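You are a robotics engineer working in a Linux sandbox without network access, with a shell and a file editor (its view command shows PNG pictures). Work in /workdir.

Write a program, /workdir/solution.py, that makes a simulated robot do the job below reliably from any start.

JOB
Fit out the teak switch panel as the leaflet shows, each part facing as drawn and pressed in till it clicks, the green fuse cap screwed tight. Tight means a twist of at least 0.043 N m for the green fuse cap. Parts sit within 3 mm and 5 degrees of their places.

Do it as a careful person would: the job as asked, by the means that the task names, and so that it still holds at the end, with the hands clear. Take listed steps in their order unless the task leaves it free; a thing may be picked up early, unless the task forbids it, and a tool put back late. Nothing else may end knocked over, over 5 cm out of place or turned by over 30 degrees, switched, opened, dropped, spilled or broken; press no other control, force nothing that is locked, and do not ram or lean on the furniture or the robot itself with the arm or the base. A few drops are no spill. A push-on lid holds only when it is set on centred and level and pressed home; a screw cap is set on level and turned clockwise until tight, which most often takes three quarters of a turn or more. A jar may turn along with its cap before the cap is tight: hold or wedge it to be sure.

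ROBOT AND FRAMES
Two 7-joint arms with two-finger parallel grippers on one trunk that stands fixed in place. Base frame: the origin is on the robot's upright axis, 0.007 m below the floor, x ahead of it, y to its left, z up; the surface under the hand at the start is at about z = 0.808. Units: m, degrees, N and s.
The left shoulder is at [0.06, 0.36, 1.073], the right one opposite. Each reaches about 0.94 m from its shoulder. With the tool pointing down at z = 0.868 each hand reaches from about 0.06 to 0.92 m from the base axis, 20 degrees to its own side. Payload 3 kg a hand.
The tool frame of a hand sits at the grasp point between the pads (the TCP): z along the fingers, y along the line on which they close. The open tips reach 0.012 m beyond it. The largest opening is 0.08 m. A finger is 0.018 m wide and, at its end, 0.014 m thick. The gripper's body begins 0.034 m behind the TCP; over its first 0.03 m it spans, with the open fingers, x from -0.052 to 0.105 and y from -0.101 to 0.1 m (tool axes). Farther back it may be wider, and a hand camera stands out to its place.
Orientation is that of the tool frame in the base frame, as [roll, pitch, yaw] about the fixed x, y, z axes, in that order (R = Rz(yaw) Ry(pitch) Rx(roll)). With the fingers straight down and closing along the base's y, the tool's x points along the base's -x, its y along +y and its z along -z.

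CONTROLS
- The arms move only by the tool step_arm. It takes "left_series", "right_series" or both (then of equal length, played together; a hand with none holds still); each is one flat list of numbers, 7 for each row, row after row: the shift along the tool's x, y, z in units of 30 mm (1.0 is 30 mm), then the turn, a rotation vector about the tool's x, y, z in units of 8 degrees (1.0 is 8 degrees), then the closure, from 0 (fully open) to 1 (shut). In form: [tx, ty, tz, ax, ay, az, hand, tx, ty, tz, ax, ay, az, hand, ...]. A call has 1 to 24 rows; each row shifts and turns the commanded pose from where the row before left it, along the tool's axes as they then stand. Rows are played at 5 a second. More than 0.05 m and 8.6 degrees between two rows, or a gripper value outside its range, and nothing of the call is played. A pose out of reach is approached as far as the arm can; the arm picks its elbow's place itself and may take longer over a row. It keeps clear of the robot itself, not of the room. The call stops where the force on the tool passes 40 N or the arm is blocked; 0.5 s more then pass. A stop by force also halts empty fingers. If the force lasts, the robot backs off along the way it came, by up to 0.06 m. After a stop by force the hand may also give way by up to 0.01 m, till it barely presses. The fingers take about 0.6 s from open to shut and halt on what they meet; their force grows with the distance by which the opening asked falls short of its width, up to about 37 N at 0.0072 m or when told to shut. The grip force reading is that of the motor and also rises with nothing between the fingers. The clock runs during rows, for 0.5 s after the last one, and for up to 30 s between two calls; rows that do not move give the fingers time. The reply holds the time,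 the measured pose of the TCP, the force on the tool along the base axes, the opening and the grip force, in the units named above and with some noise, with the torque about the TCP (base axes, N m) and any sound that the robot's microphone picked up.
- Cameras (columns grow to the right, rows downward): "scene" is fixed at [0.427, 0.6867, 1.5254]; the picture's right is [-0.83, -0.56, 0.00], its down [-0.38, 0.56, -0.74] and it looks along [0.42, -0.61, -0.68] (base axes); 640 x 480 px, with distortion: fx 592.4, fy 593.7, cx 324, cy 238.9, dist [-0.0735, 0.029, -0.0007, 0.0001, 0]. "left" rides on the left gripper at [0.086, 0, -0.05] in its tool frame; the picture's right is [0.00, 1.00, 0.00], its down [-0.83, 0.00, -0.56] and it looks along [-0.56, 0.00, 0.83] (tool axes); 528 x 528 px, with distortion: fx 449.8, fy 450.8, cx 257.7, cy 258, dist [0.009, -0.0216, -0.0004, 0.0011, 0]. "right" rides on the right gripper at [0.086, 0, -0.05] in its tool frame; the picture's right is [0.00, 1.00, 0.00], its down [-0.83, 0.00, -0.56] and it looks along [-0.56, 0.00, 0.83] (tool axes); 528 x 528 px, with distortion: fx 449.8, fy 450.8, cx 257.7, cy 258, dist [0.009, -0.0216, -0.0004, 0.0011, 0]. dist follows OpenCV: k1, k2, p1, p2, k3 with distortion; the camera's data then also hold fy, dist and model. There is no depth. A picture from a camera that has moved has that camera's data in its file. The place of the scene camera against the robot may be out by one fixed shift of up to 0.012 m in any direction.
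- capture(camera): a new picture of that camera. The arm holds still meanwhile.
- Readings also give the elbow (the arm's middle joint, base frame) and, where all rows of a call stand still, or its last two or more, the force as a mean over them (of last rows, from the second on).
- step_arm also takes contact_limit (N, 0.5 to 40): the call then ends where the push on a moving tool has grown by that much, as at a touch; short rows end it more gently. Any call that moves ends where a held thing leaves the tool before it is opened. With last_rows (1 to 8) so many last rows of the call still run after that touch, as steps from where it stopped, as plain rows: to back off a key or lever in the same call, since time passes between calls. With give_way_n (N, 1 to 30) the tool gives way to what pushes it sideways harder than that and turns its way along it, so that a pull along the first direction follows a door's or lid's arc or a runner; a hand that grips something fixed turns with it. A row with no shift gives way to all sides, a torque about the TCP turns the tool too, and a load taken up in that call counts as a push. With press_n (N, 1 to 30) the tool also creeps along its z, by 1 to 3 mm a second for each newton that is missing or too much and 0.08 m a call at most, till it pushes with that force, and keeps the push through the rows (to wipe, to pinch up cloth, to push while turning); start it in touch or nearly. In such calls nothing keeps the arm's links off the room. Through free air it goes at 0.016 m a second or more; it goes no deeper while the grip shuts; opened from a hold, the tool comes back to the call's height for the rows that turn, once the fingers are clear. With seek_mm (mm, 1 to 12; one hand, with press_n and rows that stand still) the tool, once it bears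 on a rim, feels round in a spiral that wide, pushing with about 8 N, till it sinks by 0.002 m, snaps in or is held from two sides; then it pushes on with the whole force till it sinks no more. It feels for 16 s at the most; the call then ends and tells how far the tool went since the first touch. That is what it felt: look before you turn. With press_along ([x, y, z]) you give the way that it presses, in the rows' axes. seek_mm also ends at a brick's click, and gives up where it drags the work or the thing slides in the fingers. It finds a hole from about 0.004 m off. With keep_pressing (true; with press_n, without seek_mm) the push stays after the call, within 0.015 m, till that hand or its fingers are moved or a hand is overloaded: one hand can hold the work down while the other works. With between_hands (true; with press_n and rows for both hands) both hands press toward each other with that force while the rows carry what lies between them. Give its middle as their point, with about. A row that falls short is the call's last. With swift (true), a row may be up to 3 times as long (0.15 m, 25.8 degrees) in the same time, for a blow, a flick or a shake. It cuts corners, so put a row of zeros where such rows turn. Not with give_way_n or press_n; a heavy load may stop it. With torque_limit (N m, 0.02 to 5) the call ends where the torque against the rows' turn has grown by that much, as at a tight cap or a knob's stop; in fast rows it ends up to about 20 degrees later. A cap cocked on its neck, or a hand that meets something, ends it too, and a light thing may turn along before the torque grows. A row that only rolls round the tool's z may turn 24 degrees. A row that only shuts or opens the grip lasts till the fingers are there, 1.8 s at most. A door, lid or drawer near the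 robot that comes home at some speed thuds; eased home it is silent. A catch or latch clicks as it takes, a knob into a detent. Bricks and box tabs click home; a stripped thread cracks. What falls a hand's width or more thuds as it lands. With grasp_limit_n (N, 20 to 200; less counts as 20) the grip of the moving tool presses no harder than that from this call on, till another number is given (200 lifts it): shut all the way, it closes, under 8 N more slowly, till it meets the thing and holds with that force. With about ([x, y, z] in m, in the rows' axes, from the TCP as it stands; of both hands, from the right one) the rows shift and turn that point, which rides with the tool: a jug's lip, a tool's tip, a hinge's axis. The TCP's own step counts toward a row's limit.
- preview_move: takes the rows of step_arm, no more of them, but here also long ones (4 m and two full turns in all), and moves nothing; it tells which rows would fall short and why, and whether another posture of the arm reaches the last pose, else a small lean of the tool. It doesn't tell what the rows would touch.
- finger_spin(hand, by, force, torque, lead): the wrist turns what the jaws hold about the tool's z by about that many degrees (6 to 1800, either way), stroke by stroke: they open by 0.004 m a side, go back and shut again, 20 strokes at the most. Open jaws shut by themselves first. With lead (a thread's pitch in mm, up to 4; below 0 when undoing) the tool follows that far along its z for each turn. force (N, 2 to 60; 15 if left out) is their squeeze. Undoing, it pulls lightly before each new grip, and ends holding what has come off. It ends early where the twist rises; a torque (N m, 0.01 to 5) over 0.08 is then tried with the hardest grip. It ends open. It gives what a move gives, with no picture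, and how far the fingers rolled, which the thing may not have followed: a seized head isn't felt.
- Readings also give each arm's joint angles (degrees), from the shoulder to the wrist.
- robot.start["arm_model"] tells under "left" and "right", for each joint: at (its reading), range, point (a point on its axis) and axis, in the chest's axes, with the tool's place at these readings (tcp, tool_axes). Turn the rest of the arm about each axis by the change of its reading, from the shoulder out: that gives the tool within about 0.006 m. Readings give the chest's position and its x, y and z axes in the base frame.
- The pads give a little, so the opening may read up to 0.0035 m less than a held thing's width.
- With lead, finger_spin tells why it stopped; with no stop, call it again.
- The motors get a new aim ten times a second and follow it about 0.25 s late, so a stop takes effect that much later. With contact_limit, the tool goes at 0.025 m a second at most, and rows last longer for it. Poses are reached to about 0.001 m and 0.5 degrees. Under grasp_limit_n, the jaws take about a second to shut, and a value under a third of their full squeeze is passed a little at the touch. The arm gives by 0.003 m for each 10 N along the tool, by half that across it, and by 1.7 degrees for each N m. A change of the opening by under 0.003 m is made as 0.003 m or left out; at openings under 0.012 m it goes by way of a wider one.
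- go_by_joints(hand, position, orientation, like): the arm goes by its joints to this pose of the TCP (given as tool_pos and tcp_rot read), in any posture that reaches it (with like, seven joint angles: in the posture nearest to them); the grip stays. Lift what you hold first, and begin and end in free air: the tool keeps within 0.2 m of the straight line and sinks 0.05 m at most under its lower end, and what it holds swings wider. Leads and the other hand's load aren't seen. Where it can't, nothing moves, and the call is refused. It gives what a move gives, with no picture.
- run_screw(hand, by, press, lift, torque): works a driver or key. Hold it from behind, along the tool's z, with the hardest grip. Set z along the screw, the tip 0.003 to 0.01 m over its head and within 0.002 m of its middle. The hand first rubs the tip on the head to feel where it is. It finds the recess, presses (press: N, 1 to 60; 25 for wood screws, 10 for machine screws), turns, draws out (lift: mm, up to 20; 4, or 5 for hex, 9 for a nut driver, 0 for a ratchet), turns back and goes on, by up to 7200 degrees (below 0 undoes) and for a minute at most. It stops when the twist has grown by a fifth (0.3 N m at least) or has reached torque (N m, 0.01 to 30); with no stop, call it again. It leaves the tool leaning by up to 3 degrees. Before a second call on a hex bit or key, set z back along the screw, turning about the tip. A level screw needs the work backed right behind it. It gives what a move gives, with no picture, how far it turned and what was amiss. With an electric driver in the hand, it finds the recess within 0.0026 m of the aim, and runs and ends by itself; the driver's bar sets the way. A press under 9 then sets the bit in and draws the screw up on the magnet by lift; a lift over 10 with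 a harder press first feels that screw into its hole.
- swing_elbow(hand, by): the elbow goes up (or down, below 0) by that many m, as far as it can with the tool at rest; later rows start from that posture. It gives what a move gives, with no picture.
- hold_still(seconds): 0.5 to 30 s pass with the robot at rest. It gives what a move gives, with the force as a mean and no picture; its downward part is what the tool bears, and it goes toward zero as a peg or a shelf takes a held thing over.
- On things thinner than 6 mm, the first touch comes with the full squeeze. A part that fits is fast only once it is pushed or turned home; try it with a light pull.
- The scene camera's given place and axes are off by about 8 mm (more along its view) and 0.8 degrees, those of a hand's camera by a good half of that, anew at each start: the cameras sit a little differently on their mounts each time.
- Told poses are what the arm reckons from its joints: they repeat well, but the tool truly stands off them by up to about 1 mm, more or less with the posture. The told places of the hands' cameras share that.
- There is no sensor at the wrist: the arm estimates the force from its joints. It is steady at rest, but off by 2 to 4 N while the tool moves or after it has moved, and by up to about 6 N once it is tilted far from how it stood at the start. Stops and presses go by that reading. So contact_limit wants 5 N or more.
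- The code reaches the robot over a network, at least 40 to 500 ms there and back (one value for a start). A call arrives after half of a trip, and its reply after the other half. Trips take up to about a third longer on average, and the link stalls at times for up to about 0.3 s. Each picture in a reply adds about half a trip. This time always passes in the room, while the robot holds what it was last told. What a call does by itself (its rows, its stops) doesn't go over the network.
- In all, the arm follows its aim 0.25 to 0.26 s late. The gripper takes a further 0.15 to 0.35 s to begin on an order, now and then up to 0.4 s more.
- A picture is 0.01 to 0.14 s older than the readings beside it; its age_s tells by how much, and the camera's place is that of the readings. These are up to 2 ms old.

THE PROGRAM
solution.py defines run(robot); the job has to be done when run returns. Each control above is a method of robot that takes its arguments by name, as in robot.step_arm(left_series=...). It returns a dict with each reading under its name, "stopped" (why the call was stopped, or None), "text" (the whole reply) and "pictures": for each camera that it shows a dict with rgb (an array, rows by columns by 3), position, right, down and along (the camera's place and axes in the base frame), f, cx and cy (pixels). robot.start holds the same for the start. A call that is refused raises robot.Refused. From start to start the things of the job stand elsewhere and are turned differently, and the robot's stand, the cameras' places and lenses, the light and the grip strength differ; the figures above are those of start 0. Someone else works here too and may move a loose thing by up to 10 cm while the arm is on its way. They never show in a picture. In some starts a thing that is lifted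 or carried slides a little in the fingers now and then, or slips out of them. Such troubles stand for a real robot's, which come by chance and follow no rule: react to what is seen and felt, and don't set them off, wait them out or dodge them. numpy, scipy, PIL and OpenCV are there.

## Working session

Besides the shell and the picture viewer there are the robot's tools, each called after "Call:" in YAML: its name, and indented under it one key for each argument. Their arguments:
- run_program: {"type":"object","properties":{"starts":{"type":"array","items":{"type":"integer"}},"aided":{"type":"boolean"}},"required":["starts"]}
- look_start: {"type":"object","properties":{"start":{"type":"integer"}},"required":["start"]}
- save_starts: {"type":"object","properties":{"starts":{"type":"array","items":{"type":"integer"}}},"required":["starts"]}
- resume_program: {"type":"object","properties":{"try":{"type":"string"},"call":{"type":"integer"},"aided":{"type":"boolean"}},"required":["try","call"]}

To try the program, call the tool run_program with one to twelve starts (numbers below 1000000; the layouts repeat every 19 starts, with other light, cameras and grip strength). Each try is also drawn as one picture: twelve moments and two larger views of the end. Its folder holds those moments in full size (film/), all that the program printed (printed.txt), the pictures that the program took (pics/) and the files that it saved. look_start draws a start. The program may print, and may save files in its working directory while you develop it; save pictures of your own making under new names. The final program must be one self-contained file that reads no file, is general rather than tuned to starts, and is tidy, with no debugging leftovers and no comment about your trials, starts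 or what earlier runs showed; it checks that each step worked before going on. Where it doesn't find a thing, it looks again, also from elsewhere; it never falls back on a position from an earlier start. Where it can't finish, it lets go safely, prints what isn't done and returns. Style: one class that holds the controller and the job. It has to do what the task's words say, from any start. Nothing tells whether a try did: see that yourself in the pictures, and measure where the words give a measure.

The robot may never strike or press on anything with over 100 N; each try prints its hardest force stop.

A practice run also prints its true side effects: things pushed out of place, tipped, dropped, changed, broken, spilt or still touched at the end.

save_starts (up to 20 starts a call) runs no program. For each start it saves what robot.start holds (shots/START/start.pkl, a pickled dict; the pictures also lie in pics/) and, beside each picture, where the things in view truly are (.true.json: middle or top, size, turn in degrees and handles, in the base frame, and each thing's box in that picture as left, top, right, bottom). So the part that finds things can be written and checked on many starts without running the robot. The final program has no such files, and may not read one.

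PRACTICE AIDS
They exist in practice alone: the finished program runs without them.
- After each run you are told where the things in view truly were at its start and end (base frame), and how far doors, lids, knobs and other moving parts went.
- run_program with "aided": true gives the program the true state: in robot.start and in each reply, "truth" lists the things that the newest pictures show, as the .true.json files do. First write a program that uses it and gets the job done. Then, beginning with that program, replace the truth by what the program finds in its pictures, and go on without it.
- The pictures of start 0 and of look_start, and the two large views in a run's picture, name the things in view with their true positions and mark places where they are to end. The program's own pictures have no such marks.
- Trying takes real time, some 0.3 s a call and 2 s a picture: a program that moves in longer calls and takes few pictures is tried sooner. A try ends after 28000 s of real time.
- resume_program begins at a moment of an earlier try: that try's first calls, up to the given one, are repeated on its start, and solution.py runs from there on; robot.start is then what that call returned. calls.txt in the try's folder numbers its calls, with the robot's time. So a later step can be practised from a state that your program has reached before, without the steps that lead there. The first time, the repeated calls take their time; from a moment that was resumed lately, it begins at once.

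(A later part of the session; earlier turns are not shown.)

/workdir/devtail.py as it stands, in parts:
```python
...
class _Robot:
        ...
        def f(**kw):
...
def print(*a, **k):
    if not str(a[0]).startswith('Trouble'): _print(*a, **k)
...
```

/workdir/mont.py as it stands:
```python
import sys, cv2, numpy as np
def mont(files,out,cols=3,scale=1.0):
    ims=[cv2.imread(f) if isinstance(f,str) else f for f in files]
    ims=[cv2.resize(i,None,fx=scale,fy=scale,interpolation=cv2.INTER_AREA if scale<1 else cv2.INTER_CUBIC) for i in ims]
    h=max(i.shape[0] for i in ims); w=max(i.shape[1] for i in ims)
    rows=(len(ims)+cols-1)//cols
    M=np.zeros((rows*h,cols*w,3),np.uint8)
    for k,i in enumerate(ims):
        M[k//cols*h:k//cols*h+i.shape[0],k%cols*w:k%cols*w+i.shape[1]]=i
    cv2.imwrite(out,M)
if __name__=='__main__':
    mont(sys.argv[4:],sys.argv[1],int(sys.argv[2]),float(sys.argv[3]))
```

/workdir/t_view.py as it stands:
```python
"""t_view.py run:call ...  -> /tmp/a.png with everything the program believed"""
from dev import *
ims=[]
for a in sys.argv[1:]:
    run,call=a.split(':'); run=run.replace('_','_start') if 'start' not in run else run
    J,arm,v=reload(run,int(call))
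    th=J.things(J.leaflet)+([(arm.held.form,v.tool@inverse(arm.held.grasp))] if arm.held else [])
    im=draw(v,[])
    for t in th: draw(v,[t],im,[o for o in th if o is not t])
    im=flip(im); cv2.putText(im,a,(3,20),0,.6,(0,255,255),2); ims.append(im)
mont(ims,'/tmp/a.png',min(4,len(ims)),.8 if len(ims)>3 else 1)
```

Call:
run_program:
  starts: [19,27,28,29,30,31]
  aided: true

```text
start 19: the program ran to its end; ended at 3583 s after 1796 calls; force stops 0; side effects: none; picture: runs/030_start19/film.png
truly, at the start (base frame, m): pilot lamp module middle [0.673, -0.128, 0.818], turned -103.0 degrees; fuse holder module middle [0.652, -0.207, 0.811], turned 139.0 degrees; white switch module middle [0.654, 0.212, 0.819], turned -101.0 degrees; white switch module middle [0.653, 0.279, 0.812], turned 36.0 degrees; white switch module middle [0.741, 0.376, 0.812], turned 94.0 degrees; white switch module middle [0.723, 0.327, 0.812], turned 51.0 degrees; fan regulator module middle [0.772, 0.205, 0.822], turned -85.0 degrees; red main switch module middle [0.756, -0.182, 0.819], turned -104.0 degrees; grey blank module middle [0.78, 0.274, 0.811], turned 179.0 degrees; white switch module middle [0.885, -0.3, 0.812], turned 124.0 degrees; socket module middle [0.825, -0.153, 0.817], turned 85.0 degrees; white switch module middle [0.669, -0.287, 0.812], turned 55.0 degrees; blue bell push module middle [0.912, 0.377, 0.812], turned -152.0 degrees; blue cover frame middle [0.91, 0.297, 0.806], turned 0.0 degrees; blue cover frame middle [0.909, -0.223, 0.806], turned 0.0 degrees; green fuse cap middle [0.976, -0.286, 0.81], turned -110.0 degrees
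truly, at the end (base frame, m): pilot lamp module middle [0.791, 0.116, 0.842], turned -90.0 degrees; fuse holder module middle [0.791, 0.093, 0.841], turned -90.0 degrees; white switch module middle [0.791, 0.07, 0.843], turned -90.0 degrees; white switch module middle [0.791, 0.047, 0.843], turned -90.0 degrees; white switch module middle [0.79, 0.001, 0.843], turned -90.0 degrees; white switch module middle [0.79, 0.024, 0.843], turned -90.0 degrees; fan regulator module middle [0.79, -0.034, 0.846], turned -90.0 degrees; red main switch module middle [0.705, 0.105, 0.843], turned -90.0 degrees; grey blank module middle [0.706, 0.07, 0.841], turned 90.0 degrees; white switch module middle [0.706, 0.047, 0.843], turned -90.0 degrees; socket module middle [0.705, 0.013, 0.841], turned -90.0 degrees; white switch module middle [0.705, -0.022, 0.844], turned -90.0 degrees; blue bell push module middle [0.705, -0.045, 0.843], turned 89.0 degrees; blue cover frame middle [0.705, 0.036, 0.852], turned 90.0 degrees; blue cover frame middle [0.79, 0.035, 0.852], turned 90.0 degrees; green fuse cap middle [0.881, -0.257, 0.81], turned -15.0 degrees
!! review #87 the pilot lamp is no longer where it was
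!! carry #190 test drop
!! carry #418 test drop
!! carry #479 the blank is no longer where it was
!! carry #711 test drop
!! carry #783 test drop
!! carry #859 test drop
!! carry #1017 test drop
!! carry #1147 test drop
!! carry #1242 test drop
!! carry #1438 test drop
!! carry #1501 test drop
!! carry #1562 test drop
!! rake #1606 the socket guard cannot be taken hold of
!! rake #1651 the socket guard cannot be taken hold of
!! rake #1697 the socket guard cannot be taken hold of
!! rake #1745 the socket guard cannot be taken hold of
!! rake #1790 the socket guard cannot be taken hold of
!! fill #1790 the socket guard could not be fitted
Stopping: the socket guard could not be fitted.
Not fitted: socket guard, knob, fuse cap.
fitted 15 calls 1796 cpu 547

start 27: the program ran to its end; ended at 3440 s after 1635 calls; force stops 0; side effects: none; picture: runs/030_start27/film.png
truly, at the start (base frame, m): pilot lamp module middle [0.636, -0.126, 0.827], turned -76.0 degrees; fuse holder module middle [0.661, -0.191, 0.82], turned 141.0 degrees; white switch module middle [0.751, 0.381, 0.82], turned 32.0 degrees; white switch module middle [0.621, 0.201, 0.82], turned -118.0 degrees; white switch module middle [0.583, 0.409, 0.82], turned 29.0 degrees; white switch module middle [0.59, 0.307, 0.82], turned -44.0 degrees; fan regulator module middle [0.692, 0.278, 0.831], turned -92.0 degrees; red main switch module middle [0.752, -0.141, 0.828], turned -111.0 degrees; grey blank module middle [0.659, 0.375, 0.82], turned 77.0 degrees; white switch module middle [0.85, -0.287, 0.82], turned -4.0 degrees; socket module middle [0.739, -0.212, 0.826], turned -84.0 degrees; white switch module middle [0.661, -0.34, 0.82], turned 2.0 degrees; blue bell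 push module middle [0.735, 0.21, 0.82], turned 8.0 degrees; blue cover frame middle [0.841, 0.313, 0.814], turned 5.0 degrees; blue cover frame middle [0.885, -0.205, 0.814], turned 5.0 degrees; green fuse cap middle [0.662, -0.275, 0.818], turned -29.0 degrees
truly, at the end (base frame, m): pilot lamp module middle [0.737, 0.122, 0.851], turned -86.0 degrees; fuse holder module middle [0.739, 0.099, 0.85], turned -84.0 degrees; white switch module middle [0.658, 0.046, 0.852], turned -85.0 degrees; white switch module middle [0.745, 0.031, 0.853], turned -85.0 degrees; white switch module middle [0.741, 0.076, 0.852], turned -85.0 degrees; white switch module middle [0.743, 0.053, 0.852], turned -85.0 degrees; fan regulator module middle [0.75, -0.027, 0.855], turned -85.0 degrees; red main switch module middle [0.653, 0.103, 0.852], turned -85.0 degrees; grey blank module middle [0.656, 0.069, 0.85], turned 95.0 degrees; white switch module middle [0.747, 0.008, 0.853], turned -85.0 degrees; socket module middle [0.661, 0.012, 0.85], turned -85.0 degrees; white switch module middle [0.664, -0.023, 0.852], turned -85.0 degrees; blue bell push module middle [0.666, -0.045, 0.851], turned -85.0 degrees; blue cover frame middle [0.744, 0.042, 0.86], turned -85.0 degrees; blue cover frame middle [0.659, 0.035, 0.86], turned -85.0 degrees; green fuse cap middle [0.739, 0.099, 0.871], turned -81.0 degrees
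!! carry #135 test drop
!! carry #250 test drop
!! carry #373 test drop
!! carry #482 test drop
!! carry #807 test drop
!! carry #893 test drop
!! carry #1057 test drop
!! carry #1307 test drop
!! carry #1391 test drop
!! carry #1453 test drop
!! carry #1520 test drop
All parts have clicked home and the fuse cap is tight.
fitted 18 calls 1635 cpu 548

start 28: the program ran to its end; ended at 1602 s after 834 calls; force stops 0; side effects: none; picture: runs/030_start28/film.png
truly, at the start (base frame, m): pilot lamp module middle [0.666, -0.129, 0.812], turned 138.0 degrees; fuse holder module middle [0.646, -0.28, 0.812], turned 83.0 degrees; white switch module middle [0.634, 0.213, 0.812], turned 93.0 degrees; white switch module middle [0.648, 0.35, 0.812], turned -137.0 degrees; white switch module middle [0.662, 0.429, 0.812], turned 90.0 degrees; white switch module middle [0.886, 0.416, 0.812], turned -52.0 degrees; fan regulator module middle [0.743, 0.228, 0.823], turned -126.0 degrees; red main switch module middle [0.741, -0.114, 0.82], turned -105.0 degrees; grey blank module middle [0.739, 0.407, 0.812], turned 120.0 degrees; white switch module middle [0.658, -0.201, 0.82], turned -65.0 degrees; socket module middle [0.745, -0.199, 0.818], turned -169.0 degrees; white switch module middle [0.816, -0.108, 0.812], turned -161.0 degrees; blue bell push module middle [0.642, 0.276, 0.812], turned -83.0 degrees; blue cover frame middle [0.878, 0.327, 0.806], turned 3.0 degrees; blue cover frame middle [0.908, -0.192, 0.806], turned 3.0 degrees; green fuse cap middle [0.68, -0.331, 0.81], turned -162.0 degrees
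truly, at the end (base frame, m): white switch module middle [0.778, 0.026, 0.86], turned -87.0 degrees; red main switch module middle [0.741, -0.114, 0.82], turned -105.0 degrees; grey blank module middle [0.74, 0.407, 0.812], turned 120.0 degrees; socket module middle [0.745, -0.199, 0.818], turned -169.0 degrees; white switch module middle [0.816, -0.108, 0.812], turned -161.0 degrees; blue cover frame middle [0.878, 0.327, 0.806], turned 3.0 degrees; blue cover frame middle [0.908, -0.192, 0.806], turned 3.0 degrees; green fuse cap middle [0.68, -0.331, 0.81], turned -162.0 degrees; yellow socket guard middle [0.859, -0.271, 0.813], turned -49.0 degrees; scorched batten holder middle [0.578, -0.543, 0.917], turned 3.0 degrees; jar lid middle [0.654, -0.839, 0.993], turned 3.0 degrees; parts jar middle [0.654, -0.839, 0.946], turned 3.0 degrees; top tool chest drawer middle [0.673, -0.698, 0.78], slid to 0.0 (shut 0.0, open 0.475); insulating tape middle [0.877, -0.516, 0.923], turned 3.0 degrees; insulating tape middle [0.881, -0.596, 0.905], turned 3.0 degrees; insulating tape middle [0.877, -0.516, 0.905], turned 3.0 degrees
truly, parts that move: top tool chest drawer slides from 0 (shut) to 475 (open) mm: 0 at the start, 0 to 0 on the way, 0 at the end
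!! carry #153 test drop
!! carry #421 test drop
!! carry #480 test drop
!! carry #540 test drop
!! pick #596 the fingers met something over the switch
!! pick #649 the fingers met something over the switch
!! pick #705 the fingers met something over the switch
!! carry #765 test drop
!! carry #826 test drop
!! fill #826 the switch could not be fitted
Stopping: the switch could not be fitted.
Not fitted: switch, regulator, main switch, blank, switch, socket, switch, bell push, cover frame, cover frame, socket guard, knob, fuse cap.
fitted 5 calls 834 cpu 369

start 29: the program ran to its end; ended at 3314 s after 1489 calls; force stops 0; side effects: none; picture: runs/030_start29/film.png
truly, at the start (base frame, m): pilot lamp module middle [0.723, -0.15, 0.815], turned -126.0 degrees; fuse holder module middle [0.674, -0.279, 0.815], turned -31.0 degrees; white switch module middle [0.735, 0.197, 0.815], turned -88.0 degrees; white switch module middle [0.896, 0.366, 0.815], turned -39.0 degrees; white switch module middle [0.652, 0.368, 0.815], turned -135.0 degrees; white switch module middle [0.8, 0.365, 0.815], turned 5.0 degrees; fan regulator module middle [0.684, 0.276, 0.826], turned -175.0 degrees; red main switch module middle [0.799, -0.172, 0.823], turned -126.0 degrees; grey blank module middle [0.787, 0.287, 0.815], turned -172.0 degrees; white switch module middle [0.657, -0.204, 0.823], turned -100.0 degrees; socket module middle [0.748, -0.24, 0.821], turned -95.0 degrees; white switch module middle [0.842, -0.345, 0.815], turned -3.0 degrees; blue bell push module middle [0.834, 0.185, 0.815], turned -79.0 degrees; blue cover frame middle [0.928, 0.278, 0.81], turned -1.0 degrees; blue cover frame middle [0.899, -0.255, 0.81], turned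 -3.0 degrees; green fuse cap middle [0.649, -0.347, 0.814], turned 162.0 degrees
truly, at the end (base frame, m): white switch module middle [0.812, 0.043, 0.847], turned -95.0 degrees; white switch module middle [0.813, 0.066, 0.847], turned -94.0 degrees; white switch module middle [0.808, 0.02, 0.859], turned -94.0 degrees; white switch module middle [0.815, 0.089, 0.847], turned -94.0 degrees; white switch module middle [0.808, -0.003, 0.847], turned -94.0 degrees; blue cover frame middle [0.928, 0.278, 0.81], turned -1.0 degrees; scorched batten holder middle [0.534, -0.57, 0.921], turned -3.0 degrees; insulating tape middle [0.834, -0.574, 0.927], turned -3.0 degrees; insulating tape middle [0.834, -0.574, 0.909], turned -3.0 degrees; insulating tape middle [0.83, -0.654, 0.909], turned -3.0 degrees; drilled pine block middle [0.761, -0.325, 0.812], turned -3.0 degrees
!! carry #116 test drop
!! carry #230 test drop
!! carry #329 test drop
!! carry #420 test drop
!! carry #601 test drop
!! carry #752 test drop
!! press #893 the right arm falls short of its aim
!! pick #988 the fingers met something over the switch
!! pick #1081 the fingers met something over the switch
!! pick #1169 the fingers met something over the switch
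!! pick #1266 the fingers met something over the switch
!! sight #1386 the panel is no longer where it was
!! pick #1482 the fingers met something over the switch
!! fill #1482 the switch could not be fitted
Stopping: the switch could not be fitted.
Not fitted: switch, regulator, main switch, blank, switch, socket, switch, bell push, cover frame, cover frame, socket guard, knob, fuse cap.
fitted 5 calls 1489 cpu 1079

start 30: the program ran to its end; ended at 3320 s after 1757 calls; force stops 0; side effects: none; picture: runs/030_start30/film.png
truly, at the start (base frame, m): pilot lamp module middle [0.825, -0.238, 0.807], turned 169.0 degrees; fuse holder module middle [0.688, -0.215, 0.813], turned -52.0 degrees; white switch module middle [0.666, 0.293, 0.807], turned -14.0 degrees; white switch module middle [0.622, 0.158, 0.807], turned -176.0 degrees; white switch module middle [0.732, 0.26, 0.807], turned 89.0 degrees; white switch module middle [0.822, 0.293, 0.807], turned -100.0 degrees; fan regulator module middle [0.752, 0.173, 0.818], turned 176.0 degrees; red main switch module middle [0.754, -0.244, 0.815], turned 86.0 degrees; grey blank module middle [0.687, 0.16, 0.807], turned 82.0 degrees; white switch module middle [0.65, -0.297, 0.807], turned -12.0 degrees; socket module middle [0.743, -0.315, 0.813], turned -101.0 degrees; white switch module middle [0.895, -0.38, 0.807], turned -93.0 degrees; blue bell push module middle [0.653, 0.227, 0.807], turned -146.0 degrees; blue cover frame middle [0.91, 0.208, 0.802], turned -1.0 degrees; blue cover frame middle [0.898, -0.312, 0.802], turned -1.0 degrees; green fuse cap middle [0.832, -0.366, 0.806], turned 30.0 degrees
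truly, at the end (base frame, m): white switch module middle [0.784, -0.086, 0.84], turned -92.0 degrees; white switch module middle [0.785, -0.04, 0.84], turned -91.0 degrees; white switch module middle [0.785, -0.063, 0.84], turned -91.0 degrees; white switch module middle [0.7, -0.038, 0.84], turned -91.0 degrees; fan regulator module middle [0.783, -0.121, 0.842], turned -91.0 degrees; red main switch module middle [0.702, 0.019, 0.839], turned -92.0 degrees; grey blank module middle [0.701, -0.015, 0.838], turned 89.0 degrees; socket module middle [0.7, -0.073, 0.837], turned -91.0 degrees; white switch module middle [0.699, -0.107, 0.839], turned -91.0 degrees; blue bell push module middle [0.699, -0.13, 0.839], turned 89.0 degrees; blue cover frame middle [0.7, -0.05, 0.848], turned -91.0 degrees; blue cover frame middle [0.785, -0.052, 0.848], turned 89.0 degrees; green fuse cap middle [0.787, 0.005, 0.858], turned 107.0 degrees; black regulator knob middle [0.783, -0.121, 0.862], turned -35.0 degrees; yellow socket guard middle [0.694, -0.073, 0.858], turned -91.0 degrees; scorched batten holder middle [0.541, -0.636, 0.913], turned -1.0 degrees
!! carry #95 test drop
!! carry #191 test drop
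!! bring #278 no pilot lamp is in sight
!! carry #340 test drop
!! pick #466 the right arm does not get to where it has to look
!! carry #530 test drop
!! carry #592 test drop
!! review #696 the switch is no longer where it was
!! carry #837 test drop
!! carry #941 test drop
!! carry #1001 test drop
!! carry #1257 test drop
!! carry #1537 test drop
All parts have clicked home and the fuse cap is tight.
fitted 18 calls 1757 cpu 840

start 31: the program ran to its end; ended at 4185 s after 2285 calls; force stops 0; side effects: sb carrier on the floor; picture: runs/030_start31/film.png
truly, at the start (base frame, m): pilot lamp module middle [0.601, -0.366, 0.806], turned -58.0 degrees; fuse holder module middle [0.781, -0.246, 0.805], turned 78.0 degrees; white switch module middle [0.614, 0.144, 0.806], turned -10.0 degrees; white switch module middle [0.662, 0.271, 0.806], turned 120.0 degrees; white switch module middle [0.785, 0.097, 0.806], turned 96.0 degrees; white switch module middle [0.732, 0.251, 0.813], turned -125.0 degrees; fan regulator module middle [0.683, 0.111, 0.816], turned 148.0 degrees; red main switch module middle [0.683, -0.228, 0.813], turned -93.0 degrees; grey blank module middle [0.74, 0.201, 0.811], turned -92.0 degrees; white switch module middle [0.613, -0.252, 0.813], turned -117.0 degrees; socket module middle [0.869, -0.417, 0.811], turned -166.0 degrees; white switch module middle [0.703, -0.332, 0.806], turned 52.0 degrees; blue bell push module middle [0.65, 0.209, 0.813], turned -82.0 degrees; blue cover frame middle [0.906, 0.203, 0.8], turned 0.0 degrees; blue cover frame middle [0.857, -0.334, 0.8], turned -5.0 degrees; green fuse cap middle [0.829, -0.32, 0.804], turned -34.0 degrees
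truly, at the end (base frame, m): pilot lamp module middle [0.769, 0.014, 0.836], turned 85.0 degrees; fuse holder module middle [0.767, -0.009, 0.835], turned 85.0 degrees; white switch module middle [0.759, -0.101, 0.838], turned -95.0 degrees; white switch module middle [0.678, -0.047, 0.838], turned -95.0 degrees; white switch module middle [0.672, -0.116, 0.838], turned -95.0 degrees; white switch module middle [0.763, -0.055, 0.837], turned -95.0 degrees; fan regulator module middle [0.756, -0.135, 0.84], turned -95.0 degrees; red main switch module middle [0.683, 0.01, 0.837], turned -95.0 degrees; grey blank module middle [0.68, -0.025, 0.835], turned 85.0 degrees; white switch module middle [0.765, -0.032, 0.838], turned -95.0 degrees; socket module middle [0.675, -0.082, 0.835], turned -95.0 degrees; white switch module middle [0.761, -0.078, 0.838], turned -95.0 degrees; blue bell push module middle [0.67, -0.139, 0.837], turned -95.0 degrees; blue cover frame middle [0.677, -0.059, 0.846], turned -95.0 degrees; blue cover frame middle [0.762, -0.066, 0.846], turned 85.0 degrees; black regulator knob middle [0.756, -0.135, 0.86], turned -69.0 degrees
!! carry #165 test drop
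!! carry #342 test drop
!! carry #527 test drop
!! carry #632 test drop
!! carry #703 test drop
!! carry #775 test drop
!! carry #835 test drop
!! carry #892 the switch has left the fingers
!! carry #1019 test drop
!! carry #1080 test drop
!! set_aside #1085 the socket has left the fingers
!! carry #1144 test drop
!! carry #1205 test drop
!! carry #1279 test drop
!! carry #1372 the switch has left the fingers
!! carry #1690 test drop
!! carry #1750 test drop
!! bring #1836 no fuse cap is in sight
!! bring #1924 no fuse cap is in sight
!! bring #2013 no fuse cap is in sight
!! bring #2102 no fuse cap is in sight
!! bring #2190 no fuse cap is in sight
!! bring #2278 no fuse cap is in sight
!! fill #2278 the fuse cap could not be fitted
Stopping: the fuse cap could not be fitted.
Not fitted: fuse cap.
fitted 17 calls 2285 cpu 863
```

```bash
cd /workdir; f() { grep -v "^ *#.* CL .*op [0-9.]* $" | grep -v "swing_elbow\|go_by_joints" | cut -c1-170; }; echo 19; sed -n '/== seat 15/,$p' runs/030_start19/log.txt | f | head -32; echo 28; sed -n '/== seat 5/,$p' runs/030_start28/log.txt | f | head -60; echo 29;  sed -n '/== seat 4/,$p' runs/030_start29/log.txt | f | head -70
```

```text
19
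== seat 15 socket guard #1422 cpu 459
  pick #1422 right socket guard [   9.7 -177.3   15.8] cost 14.9 w 11/31 19 > 18 [ -29.1 -218.4   15.6] tcp [ 0.   9.1 10.2]
   review #1427 socket guard [ 1.  -0.5 -0.   0.6 -0.1  1.3] sup 0.59 col 0.73 
   hold #1434 [-0.8 -0.2  1.6  0.4 -1.8  0.8] sup 0.65 op 22.0 
   DROPPED socket guard [  33.7 -200.6   55. ]
  !! carry #1438 test drop
 survey: missing {} socket g 77,-238,7 up0.8 r1.88; knob 83,334,-1 up1.0 r1.49 #1486 cpu 472
  pick #1486 right socket guard [  76.8 -238.5    7.1] cost 5.3 w 21/41 19 > 60 final tcp [ 5.3  0.  15.8]
   review #1491 socket guard [ 0.2 -0.5  0.1 -0.  -0.1 -0.3] sup 0.66 col 0.82 
   hold #1497 [ 0.2 -0.2  0.5 -0.5  1.5 -0.6] sup 0.60 op 30.7 
   DROPPED socket guard [ 33.7 -22.8 103.9]
  !! carry #1501 test drop
 survey: missing {} socket g 30,-54,74 up-0.4 r1.91 #1546 cpu 490
  pick #1546 right socket guard [ 30.5 -54.2  73.6] cost 8.6 w 11/31 22v > 29 [ -30.8 -218.1   14. ] tcp [ 0.   8.  12.2]
   review #1551 socket guard [ 0.6 -0.6 -0.5  1.1  0.6  2.6] sup 0.58 col 0.74 
   hold #1558 [-0.1  0.1 -0.1  0.   0.  -0. ] sup 0.50 op 11.2 
   DROPPED socket guard [  -4.  -164.1   74.7]
  !! carry #1562 test drop
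 survey: missing {} socket g -51,-268,16 up-1.0 r2.13 #1606 cpu 506
  !! rake #1606 the socket guard cannot be taken hold of
 survey: missing {} knob 83,334,-1 up1.0 r1.48 #1651 cpu 516
  !! rake #1651 the socket guard cannot be taken hold of
 survey: missing {}  #1697 cpu 527
  !! rake #1697 the socket guard cannot be taken hold of
 survey: missing {}  #1745 cpu 536
  !! rake #1745 the socket guard cannot be taken hold of
 survey: missing {}  #1790 cpu 545
  !! rake #1790 the socket guard cannot be taken hold of
!! fill #1790 the socket guard could not be fitted
28
== seat 5 switch #389 cpu 124
  pick #389 left switch [172.2 354.6  11.1] cost 4.9 w 45/54 44v > 40 [ 15.8 284.2  22. ] tcp [-0.  -8.2  9.8]
   review #394 switch [ 0.7 -1.  -0.3 -0.4  0.1 -2.2] sup 0.71 col 0.95 
   hold #400 [-0.1  0.2 -0.3 -0.1 -0.   0.1] sup 0.57 op 44.2 
   hold #405 [ 0.  -0.  -0.1  0.   0.  -0.1] sup 0.59 op 44.2 
   put #405 [ 15.8 284.2  22. ] up 1.0 40
  pick #408 left switch [ 15.5 283.9  22. ] cost 0.6 w 45/54 0 > 0 final tcp [0.  0.  8.7]
   review #411 switch [-0.4 -0.9 -0.2  0.2  0.   0.5] sup 0.64 col 0.85 
   hold #417 [-0.1  0.4 -0.3  0.1  0.  -0. ] sup 0.60 op 44.2 
   DROPPED switch [ 18.1 272.5  60.5]
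  !! carry #421 test drop
 survey: missing {} switch 16,274,23 up1.0 r1.70 #466 cpu 168
  pick #466 left switch [ 16.3 274.3  22.6] cost 0.9 w 45/54 31 > 30 final tcp [0.  2.1 9.1]
   review #470 switch [ 0.3  0.2 -1.   0.3  0.1  0. ] sup 0.56 col 0.82 
   hold #476 [ 0.2  0.2  0.2  0.1 -0.1 -0.2] sup 0.51 op 45.0 
   DROPPED switch [ 33.7 220.   70.5]
  !! carry #480 test drop
 survey: missing {} switch 32,219,22 up1.0 r1.72 #526 cpu 201
  pick #526 left switch [ 31.6 218.8  22.3] cost 1.7 w 45/54 10 > 10 final tcp [0.  4.3 9.7]
   review #530 switch [ 0.4  0.6 -0.9 -0.3  0.8  0.1] sup 0.59 col 0.87 
   hold #536 [ 0.   0.1 -0.1  0.1  0.  -0.1] sup 0.63 op 44.2 
   DROPPED switch [ 39.3  73.3 100. ]
  !! carry #540 test drop
 survey: missing {} switch -0,30,63 up0.1 r1.77 #586 cpu 241
  pick #586 left switch [-0.  29.6 63.2] cost 6.2 w 45/54 53 > 35v [ 17.3 282.7  22. ] tcp [ 0.   9.  12.2]
   review #592 switch [ 0.1  0.5 -0.3 -0.3 -0.7 -0.4] sup 0.56 col 0.96 
   #595  l CL [726.5  74.4 891. ] F [ 1.  -2.8  2.4] op 53.7 TOUCH7
  !! pick #596 the fingers met something over the switch
 survey: missing {}  #640 cpu 272
  pick #640 left switch [ 0.4 30.1 63. ] cost 7.3 w 45/54 36 > 55v [-57.7 311.2  22. ] tcp [0.  9.7 8. ]
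   review #645 switch [-0.1  0.7  0.1 -1.1  0.1 -0.6] sup 0.58 col 0.95 
   #648  l CL [726.9  79.2 891.3] F [ 1.3 -1.8  1.8] op 53.7 TOUCH7
  !! pick #649 the fingers met something over the switch
 survey: missing {}  #695 cpu 301
  pick #695 left switch [ 0.4 33.2 63.1] cost 7.6 w 45/54 18 > 5 [-57.7 315.1  11. ] tcp [0.  8.9 7.1]
   review #701 switch [ 0.1  0.4 -0.2  0.7  0.   0.2] sup 0.51 col 0.96 
   #704  l CL [727.   83.5 888.4] F [0.2 0.4 0.8] op 53.7 TOUCH7
  !! pick #705 the fingers met something over the switch
 survey: missing {}  #751 cpu 329
  pick #751 right switch [ 0.4 37.1 63.2] cost 7.9 w 45/54 19 > 5 [ -75.1 -306.7   11. ] tcp [0.  8.3 5.5]
   review #754 switch [-0.2 -0.1 -0.1 -0.4  0.  -0.2] sup 0.62 col 0.84 
   hold #761 [-0.4 -0.2 -0.1 -1.5 -1.1  0.3] sup 0.63 op 44.4 
   DROPPED switch [ -80.4 -306.5   35.3]
  !! carry #765 test drop
 survey: missing {} switch -81,-320,11 up0.1 r1.96 #810 cpu 364
  pick #810 left switch [ -80.7 -319.7   11.4] cost 1.9 w 45/54 54v > 30 final tcp [0.  5.1 7.3]
   review #815 switch [ 1.5  1.6 -0.7  0.2 -0.3  2.1] sup 0.69 col 0.89 
   hold #821 [-0.9 -0.  -0.   1.8  0.   0.3] sup 0.59 op 45.1 
   DROPPED switch [ 42.5 -30.4  91.1]
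  !! carry #826 test drop
!! fill #826 the switch could not be fitted
29
== seat 4 switch #588 cpu 229
  pick #588 left switch [-23.8 189.1  11.4] cost 7.9 w 45/54 29v > 55 [ 15.8 213.7  22. ] tcp [ -0.  -13.8  10.9]
   review #591 switch [ 0.  -0.2 -0.5 -1.1  0.4 -0.4] sup 0.70 col 0.92 
   hold #597 [-0.1  0.1 -0.2 -0.  -0.   0. ] sup 0.67 op 43.9 
   DROPPED switch [ 33.7 198.5  77.5]
  !! carry #601 test drop
 survey: missing {} switch -8,178,11 up0.1 r1.97 #645 cpu 264
  pick #645 left switch [125.5 364.9  11. ] cost 7.9 w 45/54 34v > 50 [ -59.2 -179.2   22. ] tcp [-0.  -9.3  8.8]
   review #650 switch [ 0.3 -0.3  0.3 -0.1  0.1 -0.6] sup 0.55 col 0.91 
   hold #656 [ 0.3  0.1  0.4 -0.  -0.   0. ] sup 0.59 op 44.2 
   hold #662 [-0.1  0.  -0.2  0.  -0.  -0. ] sup 0.67 op 44.2 
   put #662 [ -59.2 -179.2   22. ] up 1.0 50
  pick #665 right switch [ -59.8 -179.4   21.7] cost 1.8 w 22/31 20 > 20 final tcp [-3.5  0.  15. ]
   review #671 switch [-0.2  0.  -0.2 -0.1 -0.1  0.6] sup 0.64 col 0.88 
   hold #677 [ 0.   0.1  0.   0.  -0.  -0. ] sup 0.61 op 21.5 
   hold #680 [-0.1  0.  -0.1 -0.   0.1  0. ] sup 0.53 op 21.5 
   sight panel [-0.32, 0.33, 0.14, 0.0, -0.06, 0.0] sup 0.13 n 808
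   insert #680 20
    steer #687 [803.2   0.7 892.2] [-0.38, 0.0, -0.16, -0.17, -0.03, 0.13]
   MISS
   hold #692 [ 0.  -0.   0.  -0.   0.1  0. ] sup 0.54 op 21.5 
   sight panel [-0.35, 0.11, 0.12, 0.01, -0.07, 0.01] sup 0.13 n 806
   insert #692 20
    steer #699 [803.1   0.5 892.2] [0.2, 0.12, -0.06, -0.19, -0.08, 0.09]
    #701  r {'press_n': 8, 'seek_mm': 3} [803.6   3.1 877.2] F [-1.9  8.4  7.8] op 21.5 the right tool went since the first touch: [0.0003, 0.0026, -0.0028]
 press #703
  sight panel [-0.0, -0.0, 0.14, 0.04, -0.01, 0.0] sup 0.29 n 1219
  seated #707 [ 1.  -0.9 11.6  1.5  2.   0.2] sup 0.61 col 0.93
  #709  r CL [809.4   4.2 885.8] F [0.6 1.2 0.9] op 0.0 TOUCH15
  #712  r  [810.    3.8 884.8] F [-2.1  0.3 11. ] op 0.0 
  #713  r  [809.9   3.9 883.2] F [-1.5  0.7 12.4] op 0.0 
  #714  r  [808.9   3.7 879.4] F [-1.7 -0.3 11.9] op 0.0 
  #715  r  [809.4   3.7 878.1] F [-1.5 -1.4 15.7] op 0.0 heard: snap
== seat 5 switch #716 cpu 288
  pick #716 left switch [ 28.6 355.6  11.2] cost 9.3 w 45/54 24v > 60 [ -59.3 -174.7   22. ] tcp [ -0.  -12.2   8.5]
   review #721 switch [ 0.7  0.  -0.5 -0.1 -1.4 -0.2] sup 0.70 col 0.91 
   hold #727 [-0.3  0.1 -0.4  0.   0.   0. ] sup 0.64 op 43.9 
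   hold #733 [ 0.   0.   0.1  0.  -0.  -0. ] sup 0.55 op 43.9 
   put #733 [ -59.3 -174.7   22. ] up 1.0 60
  pick #736 right switch [ -59.3 -174.3   20.9] cost 1.5 w 22/31 10 > 10 final tcp [-5.1 -0.  14. ]
   review #742 switch [ 0.9  0.2  0.2  0.1 -0.1 -0.1] sup 0.60 col 0.86 
   hold #748 [-0.3  0.1 -0.4  0.2  0.  -0.1] sup 0.56 op 21.5 
   DROPPED switch [ 52.  -26.9  96.6]
  !! carry #752 test drop
 survey: missing {'switch': 1}  #841 cpu 406
   review #844 switch [ 0.5 -0.4 -0.6 -0.4  0.1 -0.1] sup 0.53 col 0.77 
   #847  r CL [ 843.  -348.   840.6] F [-0.4  1.1 -0.6] op 0.0 TOUCH23
   #849  r {'press_n': 5} [ 854.2 -331.9  840.4] F [-2.2 -0.6  4.8] op 0.0 
  pick #850 right switch [ 115.6 -333.3   10.6] cost 8.6 w 45/54 24v > 60 final tcp [-0.  -6.5 13.3]
   review #854 switch [ 4.  -0.6  0.  -0.  -0.6 -0.1] sup 0.72 col 0.87 
  pick #854 right switch [ 119.7 -333.7   10.6] cost 8.6 w 45/54 25v > 60 final tcp [-0.  -6.5 13.3]
   review #857 switch [-0.2  0.1 -0.3  0.1 -0.4 -0.1] sup 0.71 col 0.88 
   hold #863 [-0.4  0.2 -0.7  0.1  0.  -0. ] sup 0.65 op 44.2 
   #867  r  [803.6 -26.1 902.6] F [-1.7 -7.4  1.6] op 44.2 
   hold #869 [-0.  -0.  -0.1  0.1  0.  -0.1] sup 0.62 op 44.2 
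   sight panel [0.0, -0.0, -0.2, 0.03, 0.09, -0.0] sup 0.12 n 1252
   insert #869 60
    #870  r CL [802.5 -25.7 896.4] F [-1.8 -1.3  1.1] op 44.2 TOUCH6
   MISS
   hold #875 [ 0.  0. -0.  0.  0. -0.] sup 0.63 op 44.2 
   sight panel [-0.0, -0.3, -0.23, 0.05, 0.08, 0.0] sup 0.23 n 1221
   insert #875 60
    steer #882 [801.3 -28.6 889.8] [-0.14, -0.19, -0.01, -0.1, -0.04, 0.16]
 press #885
  sight panel [-0.02, 0.14, -0.24, -0.07, 0.08, -0.05] sup 0.15 n 1416
  seated #890 [-0.2 -0.6 -0.2  0.8 -0.7  0.4] sup 0.54 col 0.81
  #891  r  [805.9 -21.6 893.6] F [-3.1 -0.5  8.2] op 0.0 
  #892  r  [805.9 -21.5 893.7] F [-6.9 -3.9 18.3] op 0.0 
  #893  r  [806.9 -21.  893.6] F [-7.1 -4.  22. ] op 0.0 
 !! press #893 the right arm falls short of its aim 
```

```bash
cd /workdir && python - <<'E'
from dev import *
import os
def near(run,c):
    L=sorted(int(f[1:5]) for f in os.listdir(f'runs/{run}') if f.startswith('v') and f.endswith('.pkl'))
    return [x for x in L if abs(x-c)<25]
print(near('030_start19',1590),near('030_start28',585),near('030_start29',780),near('030_start29',880))
E
python t_view.py 030_28:592 030_28:645 030_29:869 030_29:890
```

```text
[1569, 1572, 1575, 1578, 1582, 1585, 1590, 1593, 1596, 1599, 1603, 1606, 1614] [561, 564, 570, 573, 576, 579, 583, 586, 592, 604, 607] [759, 763, 766, 770, 773, 776, 782, 785, 788, 791, 794, 797, 800, 804] [857, 863, 869, 875, 890, 902]
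```

View /tmp/a.png

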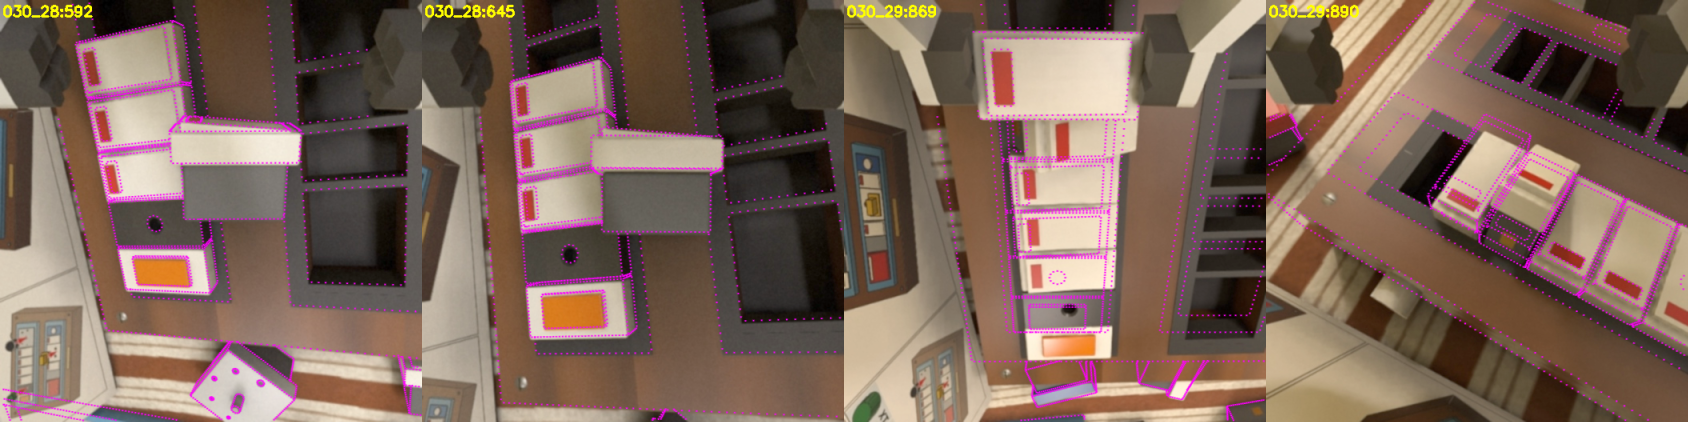

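```bash
cd /workdir && cat src/c_vision2.py; cat t_hunt.py
```

```text
def tones_of(rgb):
    """Lightness, redness and blueness."""
    return np.log(rgb + 4) @ np.float32([[1 / 3, 1, 0], [1 / 3, -1, -1], [1 / 3, 0, 1]])


def cream_of(rgb, cloth_pixels):
    """The tones of the cloth's cream across a picture, as they change with the light."""
    v, u = np.indices(rgb.shape[:2], np.float32) / len(rgb) * 2 - 1
    terms = np.dstack([30 + 0 * u, u, v, u * u, u * v, v * v])
    at = tuple(cloth_pixels[:, ::-1].round().astype(int).T)
    cloth, known = tones_of(rgb[at]), terms[at]
    low, high = np.percentile(cloth[:, 0], [70, 90], method="nearest")
    cream = np.median(cloth[(cloth[:, 0] >= low) & (cloth[:, 0] <= high)], axis=0)
    for slack in (2, 1.7, 1.4, 1.2, 1, 1):
        weighted = known.T * np.exp(-0.5 * (((cloth - cream) / [0.14, 0.02, 0.025] / slack) ** 2).sum(1))
        light = np.linalg.solve(weighted @ known + 2 * np.eye(6), weighted @ cloth)
        cream = known @ light + [0.04, 0, 0]
    return terms @ light.astype(np.float32), (known @ light).mean(0)


def evidence(tones, model, slack=1.0, shadowed=False):
    """How well colours agree with a paint, from -1 to 1, if need be in the hand's shadow."""
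    gap = (tones - model[..., :3]) / (slack * model[..., 3:])
    if shadowed:
        dark = HAND_SHADOW / (slack * model[..., 3:])
        gap -= dark * np.clip((gap * dark).sum(-1) / (dark * dark).sum(-1), 0, 1)[..., None]
    return 2 / (1 + ((gap * gap).sum(-1) / 7) ** 2) - 1


def shaded(paints, normals):
    """The colours of paints on faces that point along the normals."""
    return PAINT_TONES[paints] + (1 - normals[..., 2:].clip(0)) * SIDE_SHADE


def colour_match(form, pose, views, others=()):
    """The colour evidence for a shape at a pose, summed over its area in sight, and that area."""
    points, normals = apply(pose, form.dot), form.dot_normal @ pose[:3, :3].T
    models = shaded(form.dot_paint, normals)
    total = sight = 0.0
    for view in views:
        eye = view.pose[:3, 3]
        pixels, inside = project(view, points)
        slant = (unit(eye - points) * normals).sum(1)
        index = np.flatnonzero(inside & (slant > 0.15))
        index = index[~hidden(points[index], eye, [(form, pose), *view.fingers, *others])]
        if len(index):
            tones, area = sample(view.tones, pixels[index]), (form.dot_area * slant)[index]
            shadows = np.outer([-0.1, 0, 0.12, 0.25], [1, 0, 0])[:, None]
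            sums = evidence(tones + shadows, models[index], 1.0, view.close) @ area
            total += (sums - np.array([0.02, 0, 0.02, 0.06]) * area.sum()).max()
            sight += area.sum()
    return total, sight


def stem_match(pose, views, others):
    """From -1 to 1: whether the cap's shiny stem breaks the green of the right end, and not of the other."""
    votes = []
    for view in views:
        eye = view.pose[:3, 3]
        sight = unit(apply(inverse(pose), eye))
        end, facing = np.sign(sight[2]), abs(sight[2])
        length = min(8, 5 * facing / np.hypot(*sight[:2]))
        stem = lattice([0], [0], 8 + end * np.linspace(8, 8 + length, 6))
        points = apply(pose, np.vstack([stem, lifted(circle(12), 8 + 8 * end)]))
        pixels, inside = project(view, points)
        if facing > 0.4 and inside.all() and not hidden(points[:6], eye, [*view.fingers, *others]).any():
            redness = sample(view.tones, pixels)[:, 1]
            votes.append(-end * facing * np.clip((redness[:6].max() - np.median(redness[6:]) - 0.24) / 0.15, -1, 1))
    return sum(votes) / max(len(votes), 1)


def propose(kinds, views, grid, step, others):
    """Places on a grid where the colours suggest a part in one of the given kinds of rest."""
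    @functools.cache
    def layer(level):
        points = grid + [0, 0, level * 4 * MM]
        sights = []
        for view in views:
            eye = view.pose[:3, 3]
            steepness = unit(eye - points)[..., 2] - 0.45
            pixels, inside = project(view, points)
            inside &= steepness > 0
            inside[inside] = ~hidden(points[inside], eye, [*view.fingers, *others])
            sights.append((inside, sample(view.tones, pixels)[inside], steepness[inside]))
        return sights

    @functools.cache
    def plan(paint, level):
        total, count = np.zeros((2, *grid.shape[:2]), np.float32)
        for inside, tones, weight in layer(level):
            total[inside] += weight * evidence(tones, PAINT_TONES[paint] + 0.1 * SIDE_SHADE, 1.25)
            count[inside] += weight
        return total / (count + 0.05)

    for name, rest in kinds:
        form = SHAPES[name]
        dots = apply(rest, form.dot)
        on_top = (form.dot_normal @ rest[2, :3] > 0.6) & ~hidden(dots, [0, 0, 5], [(form, rest)])
        dots = dots[on_top]
        keys = np.c_[form.dot_paint[on_top], np.round(dots[:, 2] / (4 * MM))].astype(int)
        groups = {tuple(key): (keys == key).all(1) for key in np.unique(keys, axis=0)}
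        span = 360 / TURNS_ALIKE[name] if abs(rest[2, 2]) > 0.999 else 360
        yaws = np.arange(0, span, min(15, np.degrees(2 * step / form.radius)))
        scores = np.array([sum(
            cv2.filter2D(plan(*key), -1, stamp(apply(turn("z", yaw), dots[group]), 1 / len(dots), step),
                         borderType=cv2.BORDER_CONSTANT) for key, group in groups.items()) for yaw in yaws])
        bar = np.maximum(0.3, 0.8 * maximum_filter(scores.max(0), 9))
        peaks = scores >= np.maximum(bar, maximum_filter(scores, 5, mode="wrap"))
        for k, i, j in np.argwhere(peaks):
            yield name, shift(*grid[i, j]) @ turn("z", yaws[k] + heading(grid[1, 0] - grid[0, 0])) @ rest


def overlap(part, other):
    """Whether two parts would take up the same room."""
    if distance(part.pose, other.pose) > part.form.radius + other.form.radius + 0.03:
        return False
    for a, b in ((part, other), (other, part)):
        inner = a.form.dot - 2.5 * MM * a.form.dot_normal
        points = apply(inverse(b.pose) @ a.pose, inner)
        if sum((depth(hull, points) < 0).sum() for hull in b.form.hulls) > 3:
            return True
    return False


def examine(name, pose, views, others, freedom=(5, 5, 1, 2.5, 2.5, 10), reaches=(4, 2, 1.2), axes=None):
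    """Fits a part near a pose and rates how well its edges and colours agree with the pictures."""
    form = SHAPES[name]
    views = [view for view in views if project(view, apply(pose, form.edge[::5]))[1].any()]
    part = fit(form, pose, views, freedom, others, axes, reaches)
    part.name, part.form = name, form
    colour, part.sight = colour_match(form, part.pose, views, others)
    if name == "fuse cap":
        colour += (0.35 * stem_match(part.pose, views, others) - 0.05) * part.sight
    part.colour = colour / (part.sight + 50)
    part.merit = colour + 1.5 * (part.support - 0.45) * part.sight
    return part


def rating(part):
    return part.colour + 2 * part.support


def convincing(part):
    return part.support > 0.3 and rating(part) > 1.1 and part.sight > 100


def lookalikes(name, pose):
    """The parts and poses that a part at a pose can be taken for, itself among them."""
    if name in NARROW + WIDE:
        family, step = (NARROW, 180) if name in NARROW else (WIDE, 90)
        return [(other, pose @ turn("z", a)) for other in family for a in range(0, 360 // TURNS_ALIKE[other], step)]
    if name == "fuse cap":
        head = shift(*apply(pose, [0, 0, 8 * MM]))
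        return [(name, head @ turn("z", a) @ inverse(head) @ way)
                for a in range(0, 180, 30 if abs(pose[2, 2]) < 0.3 else 180)
                for way in (pose, pose @ shift(z=16 * MM) @ turn("x", 180))]
    return [(name, pose)]


def readings(part, views, others, freedom=(2, 2, 1, 2, 2, 8)):
    """For each name that a part may have, the pose that agrees best with the pictures."""
    options = [examine(name, pose, views, others, freedom, (2, 1.2))
               for name, pose in lookalikes(part.name, part.pose)]
    return {option.name: option for option in sorted(options, key=lambda option: option.merit)}


def backdrop(view, things):
    """Coarse maps of a picture: how far away the known things are, and where they look as they should."""
    points = np.vstack([apply(pose, form.dot) for form, pose in things])
    models = np.vstack([shaded(form.dot_paint, form.dot_normal @ pose[:3, :3].T) for form, pose in things])
    pixels, inside = project(view, points)
    ranges = np.linalg.norm(points - view.pose[:3, 3], axis=1)
    order = np.flatnonzero(inside)[np.argsort(-ranges[inside])]
    maps = np.full((*np.array(view.rgb.shape[:2]) // PATCH + 1, 2), [np.inf, 0])
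    if len(order):
        usual = evidence(sample(view.tones, pixels[order]), models[order], 1.3) > 0
        maps[tuple(pixels[order].astype(int).T[::-1] // PATCH)] = np.c_[ranges[order], usual]
    return maps


def novelty(points, normals, models, views, backdrops):
    """The colour evidence for points that the known things do not account for, and its weight."""
    total = weight = 0
    for view, maps in zip(views, backdrops):
        pixels, inside = project(view, points)
        patch = (pixels * inside[..., None]).astype(int) // PATCH
        behind, usual = np.moveaxis(maps[patch[..., 1], patch[..., 0]], -1, 0)
        sight = view.pose[:3, 3] - points
        ranges = np.linalg.norm(sight, axis=-1)
        slant = (sight * normals).sum(-1).clip(0) / ranges * (inside & (ranges < behind + 3 * MM))
        tones = sample(view.tones, pixels)
        agreement = np.max([evidence(tones, model, 1.2) for model in models], axis=0)
        total, weight = total + slant * np.minimum(agreement, 1 - usual), weight + slant
    return total, weight


def unrest(surface, views, others):
    """How much the pictures disagree on the colours of a surface, as they do where something unknown stands."""
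    colours, seen = [], []
    for view in views:
        pixels, inside = project(view, surface)
        inside[inside] = ~hidden(surface[inside] + [0, 0, MM], view.pose[:3, 3], others + view.fingers)
        tones = sample(cv2.GaussianBlur(view.tones, (0, 0), 2), pixels)
        colours.append(np.dstack([np.exp(tones[..., 0]), 0.25 * np.tanh(3 * tones[..., 1:])]))
        seen.append(cv2.erode(inside.astype(np.float32), np.ones((3, 3)))[..., None])
    colours, seen = np.array(colours), np.array(seen)
    share = seen / (seen.sum(0) + 1e-6)
    return cv2.blur(np.linalg.norm((colours - (colours * share).sum(0)) * share, axis=-1).sum(0), (7, 7))


def hunt(name, surface, views, others, chance):
    """Finds of a part that lies askew on a surface, spot after spot, by a random search on its colours."""
    form = SHAPES[name]
    backdrops = [backdrop(view, others) for view in views]
    paints = [PAINT_TONES[paint] + shade * SIDE_SHADE for paint, count in Counter(form.dot_paint).items()
              if count > len(form.dot) / 5 for shade in (0.1, 0.7)]
    total, weight = novelty(surface + [0, 0, 8 * MM], UP, paints, views, backdrops)
    promise = (1 + cv2.blur(total / (weight + 1), (3, 3))) ** 2 * unrest(surface, views, others)
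    some = chance.choice(len(form.dot), 100, replace=False)
    for _ in range(5):
        spot = surface.reshape(-1, 3)[promise.argmax()] + [0, 0, 10 * MM]
        promise[np.linalg.norm(surface - spot, axis=-1) < 0.04] = -1
        seeing = sorted(range(len(views)), key=lambda k: -unit(spot - views[k].pose[:3, 3]) @ views[k].pose[:3, 2])[:6]

        def score(poses):
            normals = form.dot_normal[some] @ poses[:, :3, :3].transpose(0, 2, 1)
            return novelty(apply_each(poses, form.dot[some]), normals, [shaded(form.dot_paint[some], normals)],
                           [views[k] for k in seeing], [backdrops[k] for k in seeing])[0].sum(1)

        poses = np.tile(shift(*spot), (8000, 1, 1))
        tumble = 0.15 if name == "cover frame" else 1
        poses[:, :3, :3] = Rotation.from_quat(chance.normal(0, [tumble, tumble, 1, 1], (len(poses), 4))).as_matrix()
        poses[:, :3, 3] -= np.einsum("nij,nj->ni", poses[:, :3, :3], chance.choice(form.dot, len(poses)))
        for keep, size in zip(np.geomspace(200, 10, 24).astype(int), np.geomspace(7 * MM, MM, 24)):
            poses = poses[np.argsort(-score(poses))[:keep]]
            steps = chance.normal(0, size, (16, 6)) * chance.integers(2, size=(16, 6)) / np.repeat([1, form.radius], 3)
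            trials = poses[:, None] @ np.array([np.eye(4), *map(nudge, steps)])
            poses = trials[range(keep), score(trials.reshape(-1, 4, 4)).reshape(keep, -1).argmax(1)]
        yield [examine(name, pose, views, others, ASKEW, (4, 3, 2, 1.2)) for pose in poses]


"""t_hunt.py run:call_of_survey_end[:nviews] ... redo a survey's gather offline"""
from dev import *
def go(a):
    run,c,*n=a.split(':'); run=run.replace('_','_start'); C=[k for k in (int(f[-8:-4]) for f in sorted(glob.glob(f'runs/{run}/v*.pkl'))) if k<=int(c)]
    n=int(n[0]) if n else 12; C=C[-n:] if n>0 else C[-24:-12]
    J=reload(run,C[0])[0]; V=[reload(run,k)[2] for k in C]; old=list(J.loose); t=time.time()
    J.follow_panel(V); J.gather(V)
    new=[p for p in J.loose if rating(p)<1.5 or not any(q.name==p.name and distance(q.pose,p.pose)<.004 for q in old)]
    return '%s %s %.0fs '%(a,dict(J.amiss()),time.time()-t)+'; '.join('%s %s up%.1f r%.2f'%(p.name,(apply(inverse(J.table),p.pose[:3,3])/MM).round(),p.pose[2,2],rating(p)) for p in new)
if __name__=='__main__':
    from multiprocessing import Pool
    cv2.setNumThreads(1); print('\n'.join(Pool(2).map(go,sys.argv[1:],1)))
```

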